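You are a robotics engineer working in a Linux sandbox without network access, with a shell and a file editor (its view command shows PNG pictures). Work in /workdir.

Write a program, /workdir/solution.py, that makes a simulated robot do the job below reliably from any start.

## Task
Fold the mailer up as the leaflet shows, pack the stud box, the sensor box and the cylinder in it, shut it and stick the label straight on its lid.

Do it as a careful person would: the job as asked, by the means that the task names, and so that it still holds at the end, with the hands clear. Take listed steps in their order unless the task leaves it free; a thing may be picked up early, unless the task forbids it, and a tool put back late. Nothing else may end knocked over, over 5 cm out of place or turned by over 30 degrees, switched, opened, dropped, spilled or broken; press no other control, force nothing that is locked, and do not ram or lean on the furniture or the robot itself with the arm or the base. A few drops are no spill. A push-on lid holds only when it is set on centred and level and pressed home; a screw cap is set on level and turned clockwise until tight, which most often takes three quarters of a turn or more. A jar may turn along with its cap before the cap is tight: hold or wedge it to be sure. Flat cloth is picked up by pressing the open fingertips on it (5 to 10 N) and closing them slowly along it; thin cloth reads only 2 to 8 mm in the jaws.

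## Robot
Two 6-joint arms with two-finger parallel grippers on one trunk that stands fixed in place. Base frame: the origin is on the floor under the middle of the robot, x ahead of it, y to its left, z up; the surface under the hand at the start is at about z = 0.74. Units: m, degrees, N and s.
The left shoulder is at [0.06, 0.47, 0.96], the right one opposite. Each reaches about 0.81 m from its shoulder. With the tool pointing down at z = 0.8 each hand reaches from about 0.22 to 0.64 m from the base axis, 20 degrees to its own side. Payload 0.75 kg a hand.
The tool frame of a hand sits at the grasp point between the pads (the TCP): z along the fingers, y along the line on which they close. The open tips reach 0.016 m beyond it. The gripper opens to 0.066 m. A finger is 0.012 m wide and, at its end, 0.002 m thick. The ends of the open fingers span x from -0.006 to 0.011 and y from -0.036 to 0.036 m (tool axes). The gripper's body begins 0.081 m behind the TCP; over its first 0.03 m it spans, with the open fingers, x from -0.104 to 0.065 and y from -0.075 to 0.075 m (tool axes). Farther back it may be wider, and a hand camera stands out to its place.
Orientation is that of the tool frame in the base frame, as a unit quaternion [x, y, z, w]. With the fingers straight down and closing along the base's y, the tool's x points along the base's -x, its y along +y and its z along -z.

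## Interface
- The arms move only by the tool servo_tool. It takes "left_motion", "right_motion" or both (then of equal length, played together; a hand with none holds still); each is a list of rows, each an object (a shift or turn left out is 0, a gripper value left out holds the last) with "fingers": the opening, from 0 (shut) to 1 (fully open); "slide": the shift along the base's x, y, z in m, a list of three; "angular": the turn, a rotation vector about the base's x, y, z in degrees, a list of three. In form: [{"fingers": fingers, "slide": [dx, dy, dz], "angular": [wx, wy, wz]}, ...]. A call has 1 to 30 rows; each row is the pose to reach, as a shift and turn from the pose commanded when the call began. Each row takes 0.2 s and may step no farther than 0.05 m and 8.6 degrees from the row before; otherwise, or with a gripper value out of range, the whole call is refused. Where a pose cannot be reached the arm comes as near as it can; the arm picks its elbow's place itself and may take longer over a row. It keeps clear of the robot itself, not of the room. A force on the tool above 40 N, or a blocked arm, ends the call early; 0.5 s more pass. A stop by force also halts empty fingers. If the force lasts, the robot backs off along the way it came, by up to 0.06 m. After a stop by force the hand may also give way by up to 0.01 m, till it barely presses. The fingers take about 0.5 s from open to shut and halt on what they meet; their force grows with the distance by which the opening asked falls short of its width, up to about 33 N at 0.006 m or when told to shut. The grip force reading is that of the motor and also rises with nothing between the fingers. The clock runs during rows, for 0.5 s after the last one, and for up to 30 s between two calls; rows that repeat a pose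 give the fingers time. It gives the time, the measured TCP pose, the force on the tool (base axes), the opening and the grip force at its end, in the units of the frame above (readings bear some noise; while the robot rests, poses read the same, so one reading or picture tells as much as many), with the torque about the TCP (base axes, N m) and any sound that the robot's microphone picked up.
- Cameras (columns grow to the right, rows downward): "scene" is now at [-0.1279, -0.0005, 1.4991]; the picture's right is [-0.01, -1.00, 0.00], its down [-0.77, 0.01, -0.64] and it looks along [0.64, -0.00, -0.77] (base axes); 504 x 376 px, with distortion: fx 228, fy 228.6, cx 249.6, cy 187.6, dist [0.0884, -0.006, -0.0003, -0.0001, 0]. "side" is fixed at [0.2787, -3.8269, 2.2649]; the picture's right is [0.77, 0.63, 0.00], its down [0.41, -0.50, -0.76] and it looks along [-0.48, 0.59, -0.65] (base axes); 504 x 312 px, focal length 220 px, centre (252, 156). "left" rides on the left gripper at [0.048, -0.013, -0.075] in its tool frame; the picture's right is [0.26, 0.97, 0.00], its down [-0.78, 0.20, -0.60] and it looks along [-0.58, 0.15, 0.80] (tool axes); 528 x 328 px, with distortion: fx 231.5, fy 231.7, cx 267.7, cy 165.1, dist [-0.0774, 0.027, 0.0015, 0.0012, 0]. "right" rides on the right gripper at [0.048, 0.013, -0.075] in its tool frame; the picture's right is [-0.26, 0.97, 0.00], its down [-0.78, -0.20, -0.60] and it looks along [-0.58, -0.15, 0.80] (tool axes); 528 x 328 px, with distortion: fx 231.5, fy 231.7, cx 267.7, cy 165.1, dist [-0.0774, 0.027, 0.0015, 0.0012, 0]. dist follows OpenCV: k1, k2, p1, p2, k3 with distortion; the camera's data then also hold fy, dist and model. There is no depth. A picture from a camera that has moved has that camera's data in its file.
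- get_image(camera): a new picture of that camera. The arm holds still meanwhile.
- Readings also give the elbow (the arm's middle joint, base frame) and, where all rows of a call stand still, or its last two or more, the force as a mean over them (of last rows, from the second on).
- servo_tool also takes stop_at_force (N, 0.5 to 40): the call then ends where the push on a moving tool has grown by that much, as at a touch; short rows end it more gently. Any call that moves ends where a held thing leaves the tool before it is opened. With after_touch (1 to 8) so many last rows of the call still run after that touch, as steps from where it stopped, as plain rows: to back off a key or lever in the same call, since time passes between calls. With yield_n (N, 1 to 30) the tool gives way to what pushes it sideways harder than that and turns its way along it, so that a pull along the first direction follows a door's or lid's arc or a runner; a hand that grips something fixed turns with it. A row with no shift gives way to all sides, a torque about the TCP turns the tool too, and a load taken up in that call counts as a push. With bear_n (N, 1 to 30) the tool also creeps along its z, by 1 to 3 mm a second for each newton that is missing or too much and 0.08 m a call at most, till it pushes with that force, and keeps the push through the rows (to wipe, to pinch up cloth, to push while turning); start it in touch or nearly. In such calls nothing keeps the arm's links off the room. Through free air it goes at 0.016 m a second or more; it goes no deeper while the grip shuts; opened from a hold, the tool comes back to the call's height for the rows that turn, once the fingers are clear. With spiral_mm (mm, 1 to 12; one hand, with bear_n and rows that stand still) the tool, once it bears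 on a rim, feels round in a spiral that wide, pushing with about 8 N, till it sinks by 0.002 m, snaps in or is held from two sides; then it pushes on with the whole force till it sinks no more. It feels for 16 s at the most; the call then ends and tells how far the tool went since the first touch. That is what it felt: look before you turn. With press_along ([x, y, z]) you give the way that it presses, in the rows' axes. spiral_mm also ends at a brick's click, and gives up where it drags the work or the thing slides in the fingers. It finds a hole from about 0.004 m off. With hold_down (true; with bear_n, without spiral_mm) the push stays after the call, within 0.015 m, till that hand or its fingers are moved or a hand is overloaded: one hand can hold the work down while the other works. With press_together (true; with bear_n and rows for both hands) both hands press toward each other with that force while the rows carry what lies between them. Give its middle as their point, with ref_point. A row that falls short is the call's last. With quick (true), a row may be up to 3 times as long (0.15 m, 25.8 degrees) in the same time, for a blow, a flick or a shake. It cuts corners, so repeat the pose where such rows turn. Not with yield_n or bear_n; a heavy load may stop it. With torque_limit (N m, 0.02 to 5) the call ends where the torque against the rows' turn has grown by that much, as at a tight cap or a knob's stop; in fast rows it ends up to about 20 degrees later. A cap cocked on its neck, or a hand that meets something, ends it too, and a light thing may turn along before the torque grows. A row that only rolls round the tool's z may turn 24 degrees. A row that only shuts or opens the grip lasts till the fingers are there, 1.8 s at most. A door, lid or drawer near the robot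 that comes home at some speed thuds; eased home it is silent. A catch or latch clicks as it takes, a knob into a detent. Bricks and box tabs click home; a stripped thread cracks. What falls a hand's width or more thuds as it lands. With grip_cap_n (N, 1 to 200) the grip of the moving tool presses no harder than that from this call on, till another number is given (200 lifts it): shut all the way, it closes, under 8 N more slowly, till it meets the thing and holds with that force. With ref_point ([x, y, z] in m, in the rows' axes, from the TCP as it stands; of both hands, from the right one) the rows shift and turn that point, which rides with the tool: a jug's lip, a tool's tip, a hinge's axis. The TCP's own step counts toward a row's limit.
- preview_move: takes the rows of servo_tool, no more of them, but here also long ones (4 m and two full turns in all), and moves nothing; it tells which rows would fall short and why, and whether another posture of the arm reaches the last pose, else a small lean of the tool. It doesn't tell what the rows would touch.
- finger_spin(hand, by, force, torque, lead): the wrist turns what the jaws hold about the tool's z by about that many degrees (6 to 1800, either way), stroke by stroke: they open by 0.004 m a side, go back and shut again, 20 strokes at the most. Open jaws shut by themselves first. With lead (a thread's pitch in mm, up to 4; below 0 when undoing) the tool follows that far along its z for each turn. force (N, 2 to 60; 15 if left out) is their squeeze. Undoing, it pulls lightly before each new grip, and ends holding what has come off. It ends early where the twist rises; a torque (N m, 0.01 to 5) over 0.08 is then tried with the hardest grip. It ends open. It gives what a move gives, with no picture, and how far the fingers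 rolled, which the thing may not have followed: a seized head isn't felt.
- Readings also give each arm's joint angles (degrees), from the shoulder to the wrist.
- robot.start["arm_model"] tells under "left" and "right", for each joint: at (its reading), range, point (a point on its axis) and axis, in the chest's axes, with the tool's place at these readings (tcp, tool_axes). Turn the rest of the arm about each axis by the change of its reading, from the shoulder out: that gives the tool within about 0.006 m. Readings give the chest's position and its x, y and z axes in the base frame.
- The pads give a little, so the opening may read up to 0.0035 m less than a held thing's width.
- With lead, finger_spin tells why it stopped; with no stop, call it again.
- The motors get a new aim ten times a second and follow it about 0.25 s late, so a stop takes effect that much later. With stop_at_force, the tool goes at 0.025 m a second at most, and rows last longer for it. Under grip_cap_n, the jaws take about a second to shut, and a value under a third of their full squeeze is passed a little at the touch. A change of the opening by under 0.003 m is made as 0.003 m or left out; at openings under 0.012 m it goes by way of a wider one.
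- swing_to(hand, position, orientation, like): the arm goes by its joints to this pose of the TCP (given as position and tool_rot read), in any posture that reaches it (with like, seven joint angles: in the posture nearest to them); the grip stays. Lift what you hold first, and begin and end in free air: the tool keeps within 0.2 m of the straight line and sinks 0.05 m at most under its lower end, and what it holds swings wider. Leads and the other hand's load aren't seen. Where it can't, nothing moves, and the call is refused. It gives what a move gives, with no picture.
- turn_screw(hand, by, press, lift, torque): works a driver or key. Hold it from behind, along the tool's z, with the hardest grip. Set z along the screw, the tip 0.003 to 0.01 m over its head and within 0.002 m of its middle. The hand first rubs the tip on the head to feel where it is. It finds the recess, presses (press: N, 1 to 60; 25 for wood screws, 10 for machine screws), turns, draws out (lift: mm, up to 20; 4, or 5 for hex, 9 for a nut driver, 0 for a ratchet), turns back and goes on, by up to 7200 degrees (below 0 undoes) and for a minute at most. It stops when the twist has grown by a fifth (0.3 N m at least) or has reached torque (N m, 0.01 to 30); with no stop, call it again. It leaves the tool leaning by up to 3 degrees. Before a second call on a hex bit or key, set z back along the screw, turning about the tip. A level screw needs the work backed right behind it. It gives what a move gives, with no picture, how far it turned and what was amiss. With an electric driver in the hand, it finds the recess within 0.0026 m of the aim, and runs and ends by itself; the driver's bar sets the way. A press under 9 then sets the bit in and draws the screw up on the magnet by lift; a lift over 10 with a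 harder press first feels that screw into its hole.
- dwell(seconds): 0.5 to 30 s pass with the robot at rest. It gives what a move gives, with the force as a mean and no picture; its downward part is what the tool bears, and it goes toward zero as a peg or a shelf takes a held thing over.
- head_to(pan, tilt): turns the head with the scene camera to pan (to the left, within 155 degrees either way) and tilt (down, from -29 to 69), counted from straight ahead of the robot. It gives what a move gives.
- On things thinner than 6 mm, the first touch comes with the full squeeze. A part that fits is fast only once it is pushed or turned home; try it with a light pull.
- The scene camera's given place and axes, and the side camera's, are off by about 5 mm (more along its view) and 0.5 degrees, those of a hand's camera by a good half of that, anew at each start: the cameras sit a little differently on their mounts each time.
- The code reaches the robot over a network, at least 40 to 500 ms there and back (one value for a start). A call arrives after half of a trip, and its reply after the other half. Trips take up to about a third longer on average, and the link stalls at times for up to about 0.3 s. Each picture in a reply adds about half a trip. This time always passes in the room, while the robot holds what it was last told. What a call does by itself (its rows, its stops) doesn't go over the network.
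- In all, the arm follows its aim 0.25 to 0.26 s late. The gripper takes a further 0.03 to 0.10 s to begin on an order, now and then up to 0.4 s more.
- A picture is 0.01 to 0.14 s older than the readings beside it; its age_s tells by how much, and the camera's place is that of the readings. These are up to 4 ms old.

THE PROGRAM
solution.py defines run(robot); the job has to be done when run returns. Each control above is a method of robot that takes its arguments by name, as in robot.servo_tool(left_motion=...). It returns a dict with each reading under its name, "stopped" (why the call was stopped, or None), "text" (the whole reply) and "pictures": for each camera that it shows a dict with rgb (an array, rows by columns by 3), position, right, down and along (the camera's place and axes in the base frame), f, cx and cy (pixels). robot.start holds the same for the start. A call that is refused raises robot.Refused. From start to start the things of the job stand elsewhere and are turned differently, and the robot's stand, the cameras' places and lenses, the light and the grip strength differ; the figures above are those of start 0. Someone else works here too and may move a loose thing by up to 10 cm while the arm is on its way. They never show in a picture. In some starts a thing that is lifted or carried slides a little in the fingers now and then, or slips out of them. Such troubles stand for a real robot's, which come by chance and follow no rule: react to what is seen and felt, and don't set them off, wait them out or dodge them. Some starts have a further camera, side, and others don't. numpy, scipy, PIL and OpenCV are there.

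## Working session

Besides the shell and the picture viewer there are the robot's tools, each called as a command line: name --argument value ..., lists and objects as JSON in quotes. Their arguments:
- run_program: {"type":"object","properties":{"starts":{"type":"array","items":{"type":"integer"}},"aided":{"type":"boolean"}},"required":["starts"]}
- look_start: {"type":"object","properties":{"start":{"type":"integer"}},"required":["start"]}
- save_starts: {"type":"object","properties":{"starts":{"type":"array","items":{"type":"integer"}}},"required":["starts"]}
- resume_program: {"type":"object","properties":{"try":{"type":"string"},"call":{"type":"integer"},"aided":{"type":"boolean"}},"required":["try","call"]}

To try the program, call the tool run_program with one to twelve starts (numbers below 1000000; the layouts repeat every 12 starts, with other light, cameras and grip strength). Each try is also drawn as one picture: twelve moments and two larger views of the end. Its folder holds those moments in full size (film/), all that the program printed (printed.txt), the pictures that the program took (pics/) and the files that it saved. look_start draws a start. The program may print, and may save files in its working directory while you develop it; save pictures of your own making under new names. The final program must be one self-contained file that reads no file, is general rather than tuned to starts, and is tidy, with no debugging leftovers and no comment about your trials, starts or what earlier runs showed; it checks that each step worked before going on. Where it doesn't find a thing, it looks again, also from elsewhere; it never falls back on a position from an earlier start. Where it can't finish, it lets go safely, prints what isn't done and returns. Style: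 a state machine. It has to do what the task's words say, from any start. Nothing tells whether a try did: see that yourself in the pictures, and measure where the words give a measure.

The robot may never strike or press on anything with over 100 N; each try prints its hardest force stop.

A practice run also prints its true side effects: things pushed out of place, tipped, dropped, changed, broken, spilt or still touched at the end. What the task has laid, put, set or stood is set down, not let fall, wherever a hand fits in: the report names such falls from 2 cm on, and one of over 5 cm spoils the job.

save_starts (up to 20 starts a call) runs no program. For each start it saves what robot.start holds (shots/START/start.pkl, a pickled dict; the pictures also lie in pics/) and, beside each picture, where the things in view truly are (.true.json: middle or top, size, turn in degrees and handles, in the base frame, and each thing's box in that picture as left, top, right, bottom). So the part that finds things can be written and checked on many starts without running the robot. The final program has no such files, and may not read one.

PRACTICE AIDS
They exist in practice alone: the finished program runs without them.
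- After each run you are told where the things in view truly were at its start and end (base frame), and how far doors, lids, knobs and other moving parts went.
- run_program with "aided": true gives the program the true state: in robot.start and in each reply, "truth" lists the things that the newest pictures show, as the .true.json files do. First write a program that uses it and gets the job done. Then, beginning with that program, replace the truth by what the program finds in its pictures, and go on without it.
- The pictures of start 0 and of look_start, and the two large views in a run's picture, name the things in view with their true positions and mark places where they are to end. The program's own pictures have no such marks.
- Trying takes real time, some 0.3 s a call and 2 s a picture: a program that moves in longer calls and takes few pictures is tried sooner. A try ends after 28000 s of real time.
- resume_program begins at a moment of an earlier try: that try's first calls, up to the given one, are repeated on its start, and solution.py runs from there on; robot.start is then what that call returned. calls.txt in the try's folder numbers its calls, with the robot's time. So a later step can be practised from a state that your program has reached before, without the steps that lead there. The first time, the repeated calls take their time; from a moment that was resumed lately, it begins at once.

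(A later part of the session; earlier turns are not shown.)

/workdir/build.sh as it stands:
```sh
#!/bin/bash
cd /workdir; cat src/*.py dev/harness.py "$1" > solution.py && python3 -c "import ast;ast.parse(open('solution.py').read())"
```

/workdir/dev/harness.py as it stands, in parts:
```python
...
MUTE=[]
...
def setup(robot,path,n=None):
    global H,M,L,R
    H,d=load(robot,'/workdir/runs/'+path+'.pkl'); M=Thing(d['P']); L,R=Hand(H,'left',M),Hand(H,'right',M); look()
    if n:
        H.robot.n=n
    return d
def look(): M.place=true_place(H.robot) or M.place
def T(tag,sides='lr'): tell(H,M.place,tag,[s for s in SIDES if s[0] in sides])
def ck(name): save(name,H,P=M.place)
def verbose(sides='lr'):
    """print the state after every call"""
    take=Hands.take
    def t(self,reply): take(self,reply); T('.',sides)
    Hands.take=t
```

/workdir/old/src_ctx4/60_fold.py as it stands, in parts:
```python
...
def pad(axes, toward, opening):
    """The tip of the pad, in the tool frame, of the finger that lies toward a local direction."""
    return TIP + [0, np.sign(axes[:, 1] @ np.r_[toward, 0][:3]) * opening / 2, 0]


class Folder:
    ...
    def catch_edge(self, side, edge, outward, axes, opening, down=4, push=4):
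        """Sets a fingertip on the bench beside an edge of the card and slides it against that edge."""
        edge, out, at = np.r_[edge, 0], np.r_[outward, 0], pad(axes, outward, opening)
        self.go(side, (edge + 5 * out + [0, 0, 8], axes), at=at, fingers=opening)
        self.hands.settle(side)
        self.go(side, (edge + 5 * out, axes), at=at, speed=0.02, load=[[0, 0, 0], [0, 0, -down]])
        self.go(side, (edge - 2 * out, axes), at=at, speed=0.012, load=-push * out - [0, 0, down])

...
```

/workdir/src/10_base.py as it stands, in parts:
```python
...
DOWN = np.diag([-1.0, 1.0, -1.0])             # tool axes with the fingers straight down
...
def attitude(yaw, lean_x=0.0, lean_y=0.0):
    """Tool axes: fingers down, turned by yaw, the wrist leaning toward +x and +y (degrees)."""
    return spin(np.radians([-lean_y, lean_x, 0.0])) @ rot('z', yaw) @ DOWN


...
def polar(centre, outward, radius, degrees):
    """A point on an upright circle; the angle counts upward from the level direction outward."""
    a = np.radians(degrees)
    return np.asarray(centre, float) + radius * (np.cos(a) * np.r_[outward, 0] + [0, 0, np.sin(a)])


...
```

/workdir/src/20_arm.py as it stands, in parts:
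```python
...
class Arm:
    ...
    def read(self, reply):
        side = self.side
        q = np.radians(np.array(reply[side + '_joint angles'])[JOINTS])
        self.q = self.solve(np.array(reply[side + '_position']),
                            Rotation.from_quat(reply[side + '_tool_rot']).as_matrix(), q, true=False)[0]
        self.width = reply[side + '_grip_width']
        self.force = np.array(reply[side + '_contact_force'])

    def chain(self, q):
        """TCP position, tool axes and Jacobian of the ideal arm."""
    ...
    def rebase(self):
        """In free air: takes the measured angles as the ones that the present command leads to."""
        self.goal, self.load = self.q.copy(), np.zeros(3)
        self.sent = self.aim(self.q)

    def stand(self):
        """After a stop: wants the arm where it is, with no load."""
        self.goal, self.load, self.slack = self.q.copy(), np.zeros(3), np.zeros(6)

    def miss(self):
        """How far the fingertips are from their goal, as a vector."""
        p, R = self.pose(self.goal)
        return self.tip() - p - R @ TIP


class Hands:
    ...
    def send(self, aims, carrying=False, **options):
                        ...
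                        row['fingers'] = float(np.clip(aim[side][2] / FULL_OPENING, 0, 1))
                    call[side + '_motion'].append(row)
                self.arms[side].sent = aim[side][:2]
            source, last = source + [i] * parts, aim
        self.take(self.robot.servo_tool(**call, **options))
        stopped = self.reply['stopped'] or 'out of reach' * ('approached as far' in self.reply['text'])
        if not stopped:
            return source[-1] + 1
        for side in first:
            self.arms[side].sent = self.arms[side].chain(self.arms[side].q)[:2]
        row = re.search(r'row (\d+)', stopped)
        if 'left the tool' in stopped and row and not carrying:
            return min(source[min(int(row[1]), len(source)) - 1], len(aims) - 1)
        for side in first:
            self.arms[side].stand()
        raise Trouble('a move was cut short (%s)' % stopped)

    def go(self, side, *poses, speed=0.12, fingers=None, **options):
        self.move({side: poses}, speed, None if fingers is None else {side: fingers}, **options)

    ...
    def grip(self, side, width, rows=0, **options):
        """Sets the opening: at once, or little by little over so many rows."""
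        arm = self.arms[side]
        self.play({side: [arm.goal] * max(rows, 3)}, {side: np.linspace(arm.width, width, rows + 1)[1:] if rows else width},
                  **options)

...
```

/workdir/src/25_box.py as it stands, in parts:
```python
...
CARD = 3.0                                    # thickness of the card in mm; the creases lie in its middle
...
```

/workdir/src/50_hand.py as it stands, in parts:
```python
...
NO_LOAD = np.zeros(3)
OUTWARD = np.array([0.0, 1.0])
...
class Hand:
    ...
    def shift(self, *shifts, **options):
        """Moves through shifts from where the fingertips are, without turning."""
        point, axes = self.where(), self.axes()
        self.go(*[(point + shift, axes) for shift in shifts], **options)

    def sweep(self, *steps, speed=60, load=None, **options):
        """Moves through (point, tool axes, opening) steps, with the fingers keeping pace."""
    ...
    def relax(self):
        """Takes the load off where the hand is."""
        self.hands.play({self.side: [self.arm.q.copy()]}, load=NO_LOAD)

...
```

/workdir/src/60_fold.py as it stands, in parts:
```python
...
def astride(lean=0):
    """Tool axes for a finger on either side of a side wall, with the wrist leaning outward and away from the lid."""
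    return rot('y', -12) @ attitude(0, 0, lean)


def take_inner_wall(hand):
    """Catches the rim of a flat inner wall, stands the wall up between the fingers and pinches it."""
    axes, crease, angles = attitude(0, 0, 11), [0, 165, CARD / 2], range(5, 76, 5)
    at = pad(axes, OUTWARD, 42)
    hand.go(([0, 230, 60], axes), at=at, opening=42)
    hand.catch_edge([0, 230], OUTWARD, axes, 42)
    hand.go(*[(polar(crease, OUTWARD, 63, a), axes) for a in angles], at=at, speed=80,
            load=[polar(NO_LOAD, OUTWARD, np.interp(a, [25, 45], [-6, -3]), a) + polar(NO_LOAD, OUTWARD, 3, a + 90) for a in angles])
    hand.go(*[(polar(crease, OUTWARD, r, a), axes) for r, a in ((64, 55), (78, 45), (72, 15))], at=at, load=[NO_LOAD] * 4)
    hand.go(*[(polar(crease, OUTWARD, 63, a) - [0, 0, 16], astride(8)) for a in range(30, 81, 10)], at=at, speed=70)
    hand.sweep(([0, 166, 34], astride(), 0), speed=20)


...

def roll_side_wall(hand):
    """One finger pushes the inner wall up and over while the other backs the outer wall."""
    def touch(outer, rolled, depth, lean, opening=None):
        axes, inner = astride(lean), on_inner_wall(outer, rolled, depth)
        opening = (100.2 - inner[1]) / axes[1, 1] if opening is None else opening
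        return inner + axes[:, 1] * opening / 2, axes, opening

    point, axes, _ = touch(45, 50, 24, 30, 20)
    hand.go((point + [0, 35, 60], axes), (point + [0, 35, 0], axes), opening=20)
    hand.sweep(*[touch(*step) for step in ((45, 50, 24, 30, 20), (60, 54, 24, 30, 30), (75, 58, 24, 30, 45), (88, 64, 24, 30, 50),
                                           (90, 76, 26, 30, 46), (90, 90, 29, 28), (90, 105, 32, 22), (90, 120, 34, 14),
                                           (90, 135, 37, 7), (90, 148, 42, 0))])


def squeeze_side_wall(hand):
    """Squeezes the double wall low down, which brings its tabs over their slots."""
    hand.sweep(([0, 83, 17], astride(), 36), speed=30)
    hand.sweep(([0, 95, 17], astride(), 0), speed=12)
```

```bash
cd /workdir
python3 - <<'E'
s=open('/workdir/src/20_arm.py').read()
s=s.replace('''        for side in first:
            self.arms[side].sent = self.arms[side].chain(self.arms[side].q)[:2]
''','''        goals = {side: self.arms[side].goal for side in first}
        for side in first:
            self.arms[side].slack[:] = 0
            self.arms[side].rebase()
''').replace('''            return min(source[min(int(row[1]), len(source)) - 1], len(aims) - 1)
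        for side in first:
            self.arms[side].stand()
''','''            for side in first:
                self.arms[side].goal = goals[side]
            return min(source[min(int(row[1]), len(source)) - 1], len(aims) - 1)
''')
a=s.index("    def stand(self)"); b=s.index("    def miss(self)")
s=s[:a]+s[b:]
open('/workdir/src/20_arm.py','w').write(s)
s=open('/workdir/src/60_fold.py').read()
a=s.index("def take_inner_wall"); b=s.index("def roll_side_wall")
s=s[:a]+'''SIDE_FOOT = np.array([0, 98.2, CARD / 2])        # the creases of the left side wall on the flat blank
SIDE_RIDGE = np.array([0, 168.1, CARD / 2])


def lift_inner_wall(hand):
    """Catches the rim of a flat inner wall and bends it up, so that it stays clear of the bench."""
    axes, centre, angles = attitude(0, 0, 11), SIDE_RIDGE - [0, 1.5, 0], range(4, 81, 4)
    at = pad(axes, OUTWARD, 42)
    hand.go(([0, 230, 60], axes), at=at, opening=42)
    hand.catch_edge([0, 230], OUTWARD, axes, 42)
    hand.go(*[(polar(centre, OUTWARD, 60.5, a), axes) for a in angles], at=at, speed=80,
            load=[polar(NO_LOAD, OUTWARD, -5, a) + polar(NO_LOAD, OUTWARD, 2, a + 90) for a in angles])
    hand.go(*[(polar(centre, OUTWARD, r, a), axes) for r, a in ((62, 65), (66, 50), (85, 48))], at=at, load=[NO_LOAD] * 5)


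def pinch_inner_wall(hand, angle):
    """Takes the lifted inner wall by its faces."""
    axes, point = astride(25), polar(SIDE_RIDGE, OUTWARD, 35, angle)
    hand.go((point - 50 * axes[:, 2], axes), (point, axes), opening=44)
    hand.sweep((polar(SIDE_RIDGE, OUTWARD, 35, 65), axes, 0), speed=15)


def crease_side_wall(hand):
    """Stands the side up by the pinched inner wall, then clamps the top strip and bends the crease under it."""
    hand.go(*[(polar(polar(SIDE_FOOT, OUTWARD, 69, a), OUTWARD, 35, 65 + a / 3.6), astride(25 - a / 3.6))
              for a in range(10, 91, 10)], speed=70)
    hand.grip(0, cap=4)
    hand.go(([0, 98, 63], astride()), speed=40, load=[[0, 0, -6]] * 6)
    hand.grip(0)
    hand.go(*[(polar(SIDE_FOOT, OUTWARD, 63, a), astride(lean)) for a, lean in
              ((75, -3), (60, -6), (45, -9), (30, -12), (12, -15), (30, -12), (45, -9), (60, -6), (75, -3), (88, 0),
               (70, 5), (50, 10))], speed=70, load=[NO_LOAD] * 12)
    hand.grip(44)
    hand.shift(-85 * astride(10)[:, 2])


'''+s[b:]
open('/workdir/src/60_fold.py','w').write(s)
E
cat > dev/e20.py <<'E'
def run(robot):
    setup(robot,'051_start2/ck_rears'); A=astride(0); MUTE.extend('B F Li Lo Lt Lfe Lbe Rbe Rfe lid Rw'.split())
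    for k in range(3):
        lift_inner_wall(R); T('lift','r'); look(); a=angles(H.robot); a=a.get('Ri',0)+a.get('Rt',0)
        if a>25: break
    else: return
    ck('lifted'); verbose('r'); pinch_inner_wall(R,a)
    crease_side_wall(R); look(); ck('creased'); roll_side_wall(R); squeeze_side_wall(R); ck('squeezed')
    R.grip(0,cap=7); R.go(([0,95,7],A),speed=12,load=[0,0,-16])
    R.relax(); R.grip(30); R.go(([0,95,100],A)); ck('box')
E
./build.sh dev/e20.py
```

```text
(no output)
```

resume_program --try "051_start2" --call 229 --aided true

```text
start 2: the program ran to its end; ended at 534 s after 27 calls; force stops 0; side effects: spares box left side is still touched; spares box left inner is still touched; picture: runs/057_start2/film.png
truly, at the start (base frame, m): mailer middle [0.291, 0.009, 0.741], turned -95.0 degrees; stud box middle [0.233, 0.347, 0.749], turned -79.0 degrees; mailer inside top [0.295, 0.008, 0.743], turned -95.0 degrees; sensor box middle [0.373, 0.317, 0.748], turned -90.0 degrees; cylinder middle [0.52, 0.319, 0.748], turned 50.0 degrees; label middle [0.449, -0.286, 0.815], turned -99.0 degrees; mailer back wall middle [0.379, 0.0, 0.741], turned to -0.0 degrees (shut 90.0, open 0.0); mailer right outer wall middle [0.279, -0.121, 0.741], turned to -0.0 degrees (shut 90.0, open 0.0); mailer front wall middle [0.204, 0.017, 0.741], turned to 0.0 degrees (shut 90.0, open 0.0); mailer right back ear middle [0.366, -0.119, 0.741], turned to 0.0 degrees (shut 90.0, open 0.0); mailer right wall top middle [0.276, -0.155, 0.741], turned to 0.0 degrees (shut 90.0, open 0.0); mailer right inner wall middle [0.272, -0.189, 0.741], turned to 0.0 degrees (shut 90.0, open 0.0); mailer left outer wall middle [0.303, 0.138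, 0.741], turned to -0.0 degrees (shut 90.0, open 0.0); mailer lid middle [0.465, -0.008, 0.741], turned to -0.0 degrees (shut 90.0, open 0.0); mailer left back ear middle [0.389, 0.12, 0.741], turned to 0.0 degrees (shut 90.0, open 0.0); mailer left front ear middle [0.216, 0.136, 0.741], turned to -0.0 degrees (shut 90.0, open 0.0)
truly, at the end (base frame, m): mailer middle [0.361, 0.102, 0.741], turned -89.0 degrees; stud box middle [0.233, 0.347, 0.749], turned -79.0 degrees; mailer inside top [0.365, 0.102, 0.743], turned -89.0 degrees; sensor box middle [0.373, 0.316, 0.748], turned -90.0 degrees; cylinder middle [0.52, 0.319, 0.748], turned 50.0 degrees; label middle [0.449, -0.286, 0.815], turned -99.0 degrees; mailer left wall top middle [0.359, 0.197, 0.805], turned to 84.1 degrees (shut 90.0, open 0.0); mailer left inner wall middle [0.359, 0.194, 0.774], turned to 96.3 degrees (shut 90.0, open 0.0); mailer left outer wall middle [0.359, 0.201, 0.773], turned to 89.7 degrees (shut 90.0, open 0.0); mailer left back ear middle [0.391, 0.198, 0.772], turned to 89.5 degrees (shut 90.0, open 0.0); mailer right wall top middle [0.362, 0.007, 0.805], turned to 76.0 degrees (shut 90.0, open 0.0); mailer right inner wall middle [0.362, 0.011, 0.775], turned to 103.2 degrees (shut 90.0, open 0.0); mailer right outer wall middle [0.362, 0.004, 0.773], turned to 89.7 degrees (shut 90.0, open 0.0); mailer right lid wing middle [0.467, -0.006, 0.832], turned to -13.0 degrees (shut 90.0, open 0.0); mailer left lid wing middle [0.461, 0.214, 0.836], turned to -0.4 degrees (shut 90.0, open 0.0); mailer back wall middle [0.417, 0.103, 0.773], turned to 89.7 degrees (shut 90.0, open 0.0)
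truly, parts that move: mailer back wall turns from 90 (shut) to 0 (open) degrees: -0 at the start, -0 to 89.8 on the way, 89.7 at the end; mailer right outer wall turns from 90 (shut) to 0 (open) degrees: -0 at the start, -0.1 to 90.4 on the way, 89.7 at the end; mailer front wall turns from 90 (shut) to 0 (open) degrees: 0 at the start, 0 to 90.5 on the way, 90.4 at the end; mailer right back ear turns from 90 (shut) to 0 (open) degrees: 0 at the start, 0 to 92.5 on the way, 89.5 at the end; mailer right wall top turns from 90 (shut) to 0 (open) degrees: 0 at the start, -2.6 to 76.8 on the way, 76 at the end; mailer right inner wall turns from 90 (shut) to 0 (open) degrees: 0 at the start, -0.1 to 111.1 on the way, 103.2 at the end; mailer left outer wall turns from 90 (shut) to 0 (open) degrees: -0 at the start, -0 to 90.3 on the way, 89.7 at the end; mailer lid turns from 90 (shut) to 0 (open) degrees: -0 at the start, -0 to -0 on the way, -0 at the end
237 lift m(1,2,1,a0,t0) Ri=37 | r(1,-201,70)e(1,2,1)f(4,4,-2)w42
checkpoint lifted at call 237
238 . m(0,0,1,a0,t0) Ri=37 | r(1,-194,24)e(1,2,1)f(-2,-3,3)w45
239 . m(-0,-1,2,a0,t0) Ri=56 Ro=4 Rt=5 | r(2,-183,33)e(2,-0,-0)f(-1,-2,-0)w2
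240 . m(-1,-1,3,a0,t1) Ri=3 Ro=90 Rt=-3 | r(4,-100,104)e(4,-1,-1)f(-3,-10,0)w2
241 . m(-1,-1,3,a0,t1) Ri=4 Ro=90 Rt=-2 | r(4,-99,104)e(4,-0,-1)f(-4,-8,-2)w3
242 . m(-1,-1,1,a-1,t0) Ri=10 Ro=90 Rt=-2 | r(1,-101,57)e(1,-3,-6)f(1,-1,3)w4
243 . m(-1,-1,1,a0,t0) Ri=10 Ro=90 Rt=-3 | r(1,-101,57)e(1,-3,-6)f(-1,-4,7)w2
244 . m(-1,-3,1,a0,t0) Ri=2 Ro=62 Rt=21 | r(2,-132,55)e(2,7,5)f(4,10,-1)w3
245 . m(-1,-3,2,a0,t0) Ri=16 Ro=50 Rt=21 | r(2,-136,53)e(2,3,3)f(3,5,-2)w44
246 . m(-1,-3,2,a0,t0) Ri=16 Ro=50 Rt=21 | r(-14,-147,139)e(2,3,4)f(2,4,-2)w44
checkpoint creased at call 246
247 . m(0,0,2,a0,t0) Ri=16 Ro=50 Rt=21 | r(2,-186,73)e(1,1,1)f(0,0,2)w20
   [248] stopped in row 20 (right hand): the held thing left the tool; the commanded pose is now the measured one
248 . m(1,1,1,a0,t0) Ri=76 Ro=90 Rt=70 | r(8,-84,36)e(8,-1,6)f(2,3,3)w32
249 . m(1,1,1,a0,t0) Ri=76 Ro=90 Rt=72 | r(6,-85,34)e(6,-1,4)f(-1,-5,3)w32
250 . m(1,1,1,a0,t0) Ri=77 Ro=90 Rt=76 | r(2,-83,19)e(2,0,2)f(-1,-1,5)w36
251 . m(1,2,2,a0,t0) Ri=111 Ro=90 Rt=69 | r(1,-95,16)e(1,-0,-1)f(5,8,0)w8
checkpoint squeezed at call 251
252 . m(1,2,2,a0,t0) Ri=111 Ro=90 Rt=69 | r(1,-96,16)e(1,-1,-1)f(3,6,0)w8
253 . m(1,2,2,a0,t0) Ri=105 Ro=90 Rt=75 | r(1,-95,13)e(1,-0,6)f(-2,-3,22)w9
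254 . m(1,1,2,a0,t0) Ri=103 Ro=90 Rt=77 | r(1,-96,12)e(0,-0,-1)f(2,2,-0)w9
255 . m(1,1,1,a0,t0) Ri=103 Ro=90 Rt=76 | r(2,-96,12)e(1,-1,-1)f(4,6,-1)w30
256 . m(1,1,1,a0,t0) Ri=103 Ro=90 Rt=76 | r(1,-97,97)e(1,-2,-3)f(0,1,-2)w30
checkpoint box at call 256
```

```bash
cd /workdir && ls && wc -l src/*.py dev/*.py old/*.py old/*/*.py
```

```text
build.sh
dev
mont.py
old
pics
runs
shots
solution.py
src
start0
    83 src/10_base.py
   277 src/20_arm.py
    48 src/25_box.py
   239 src/30_view.py
    16 src/40_survey.py
    89 src/50_hand.py
    86 src/60_fold.py
     9 dev/c1.py
    14 dev/c2.py
    11 dev/c3.py
    10 dev/c4.py
    10 dev/c5.py
    87 dev/clear.py
    19 dev/e1.py
    10 dev/e10.py
    24 dev/e11.py
    29 dev/e12.py
     9 dev/e13.py
    16 dev/e14.py
    18 dev/e15.py
    13 dev/e16.py
     6 dev/e17.py
     9 dev/e18.py
    11 dev/e19.py
    33 dev/e2.py
    10 dev/e20.py
    38 dev/e3.py
    32 dev/e4.py
    24 dev/e5.py
    20 dev/e6.py
    15 dev/e7.py
    19 dev/e8.py
    22 dev/e9.py
    47 dev/flat.py
    69 dev/harness.py
    41 dev/kin.py
     7 dev/lib.py
    19 dev/t1.py
    15 dev/t2.py
    63 old/60_fold_lean50.py
    65 old/harness_ctx4.py
    81 old/src_ctx4/10_base.py
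   263 old/src_ctx4/20_arm.py
    48 old/src_ctx4/25_box.py
   239 old/src_ctx4/30_view.py
    16 old/src_ctx4/40_survey.py
    53 old/src_ctx4/60_fold.py
  2382 total
```

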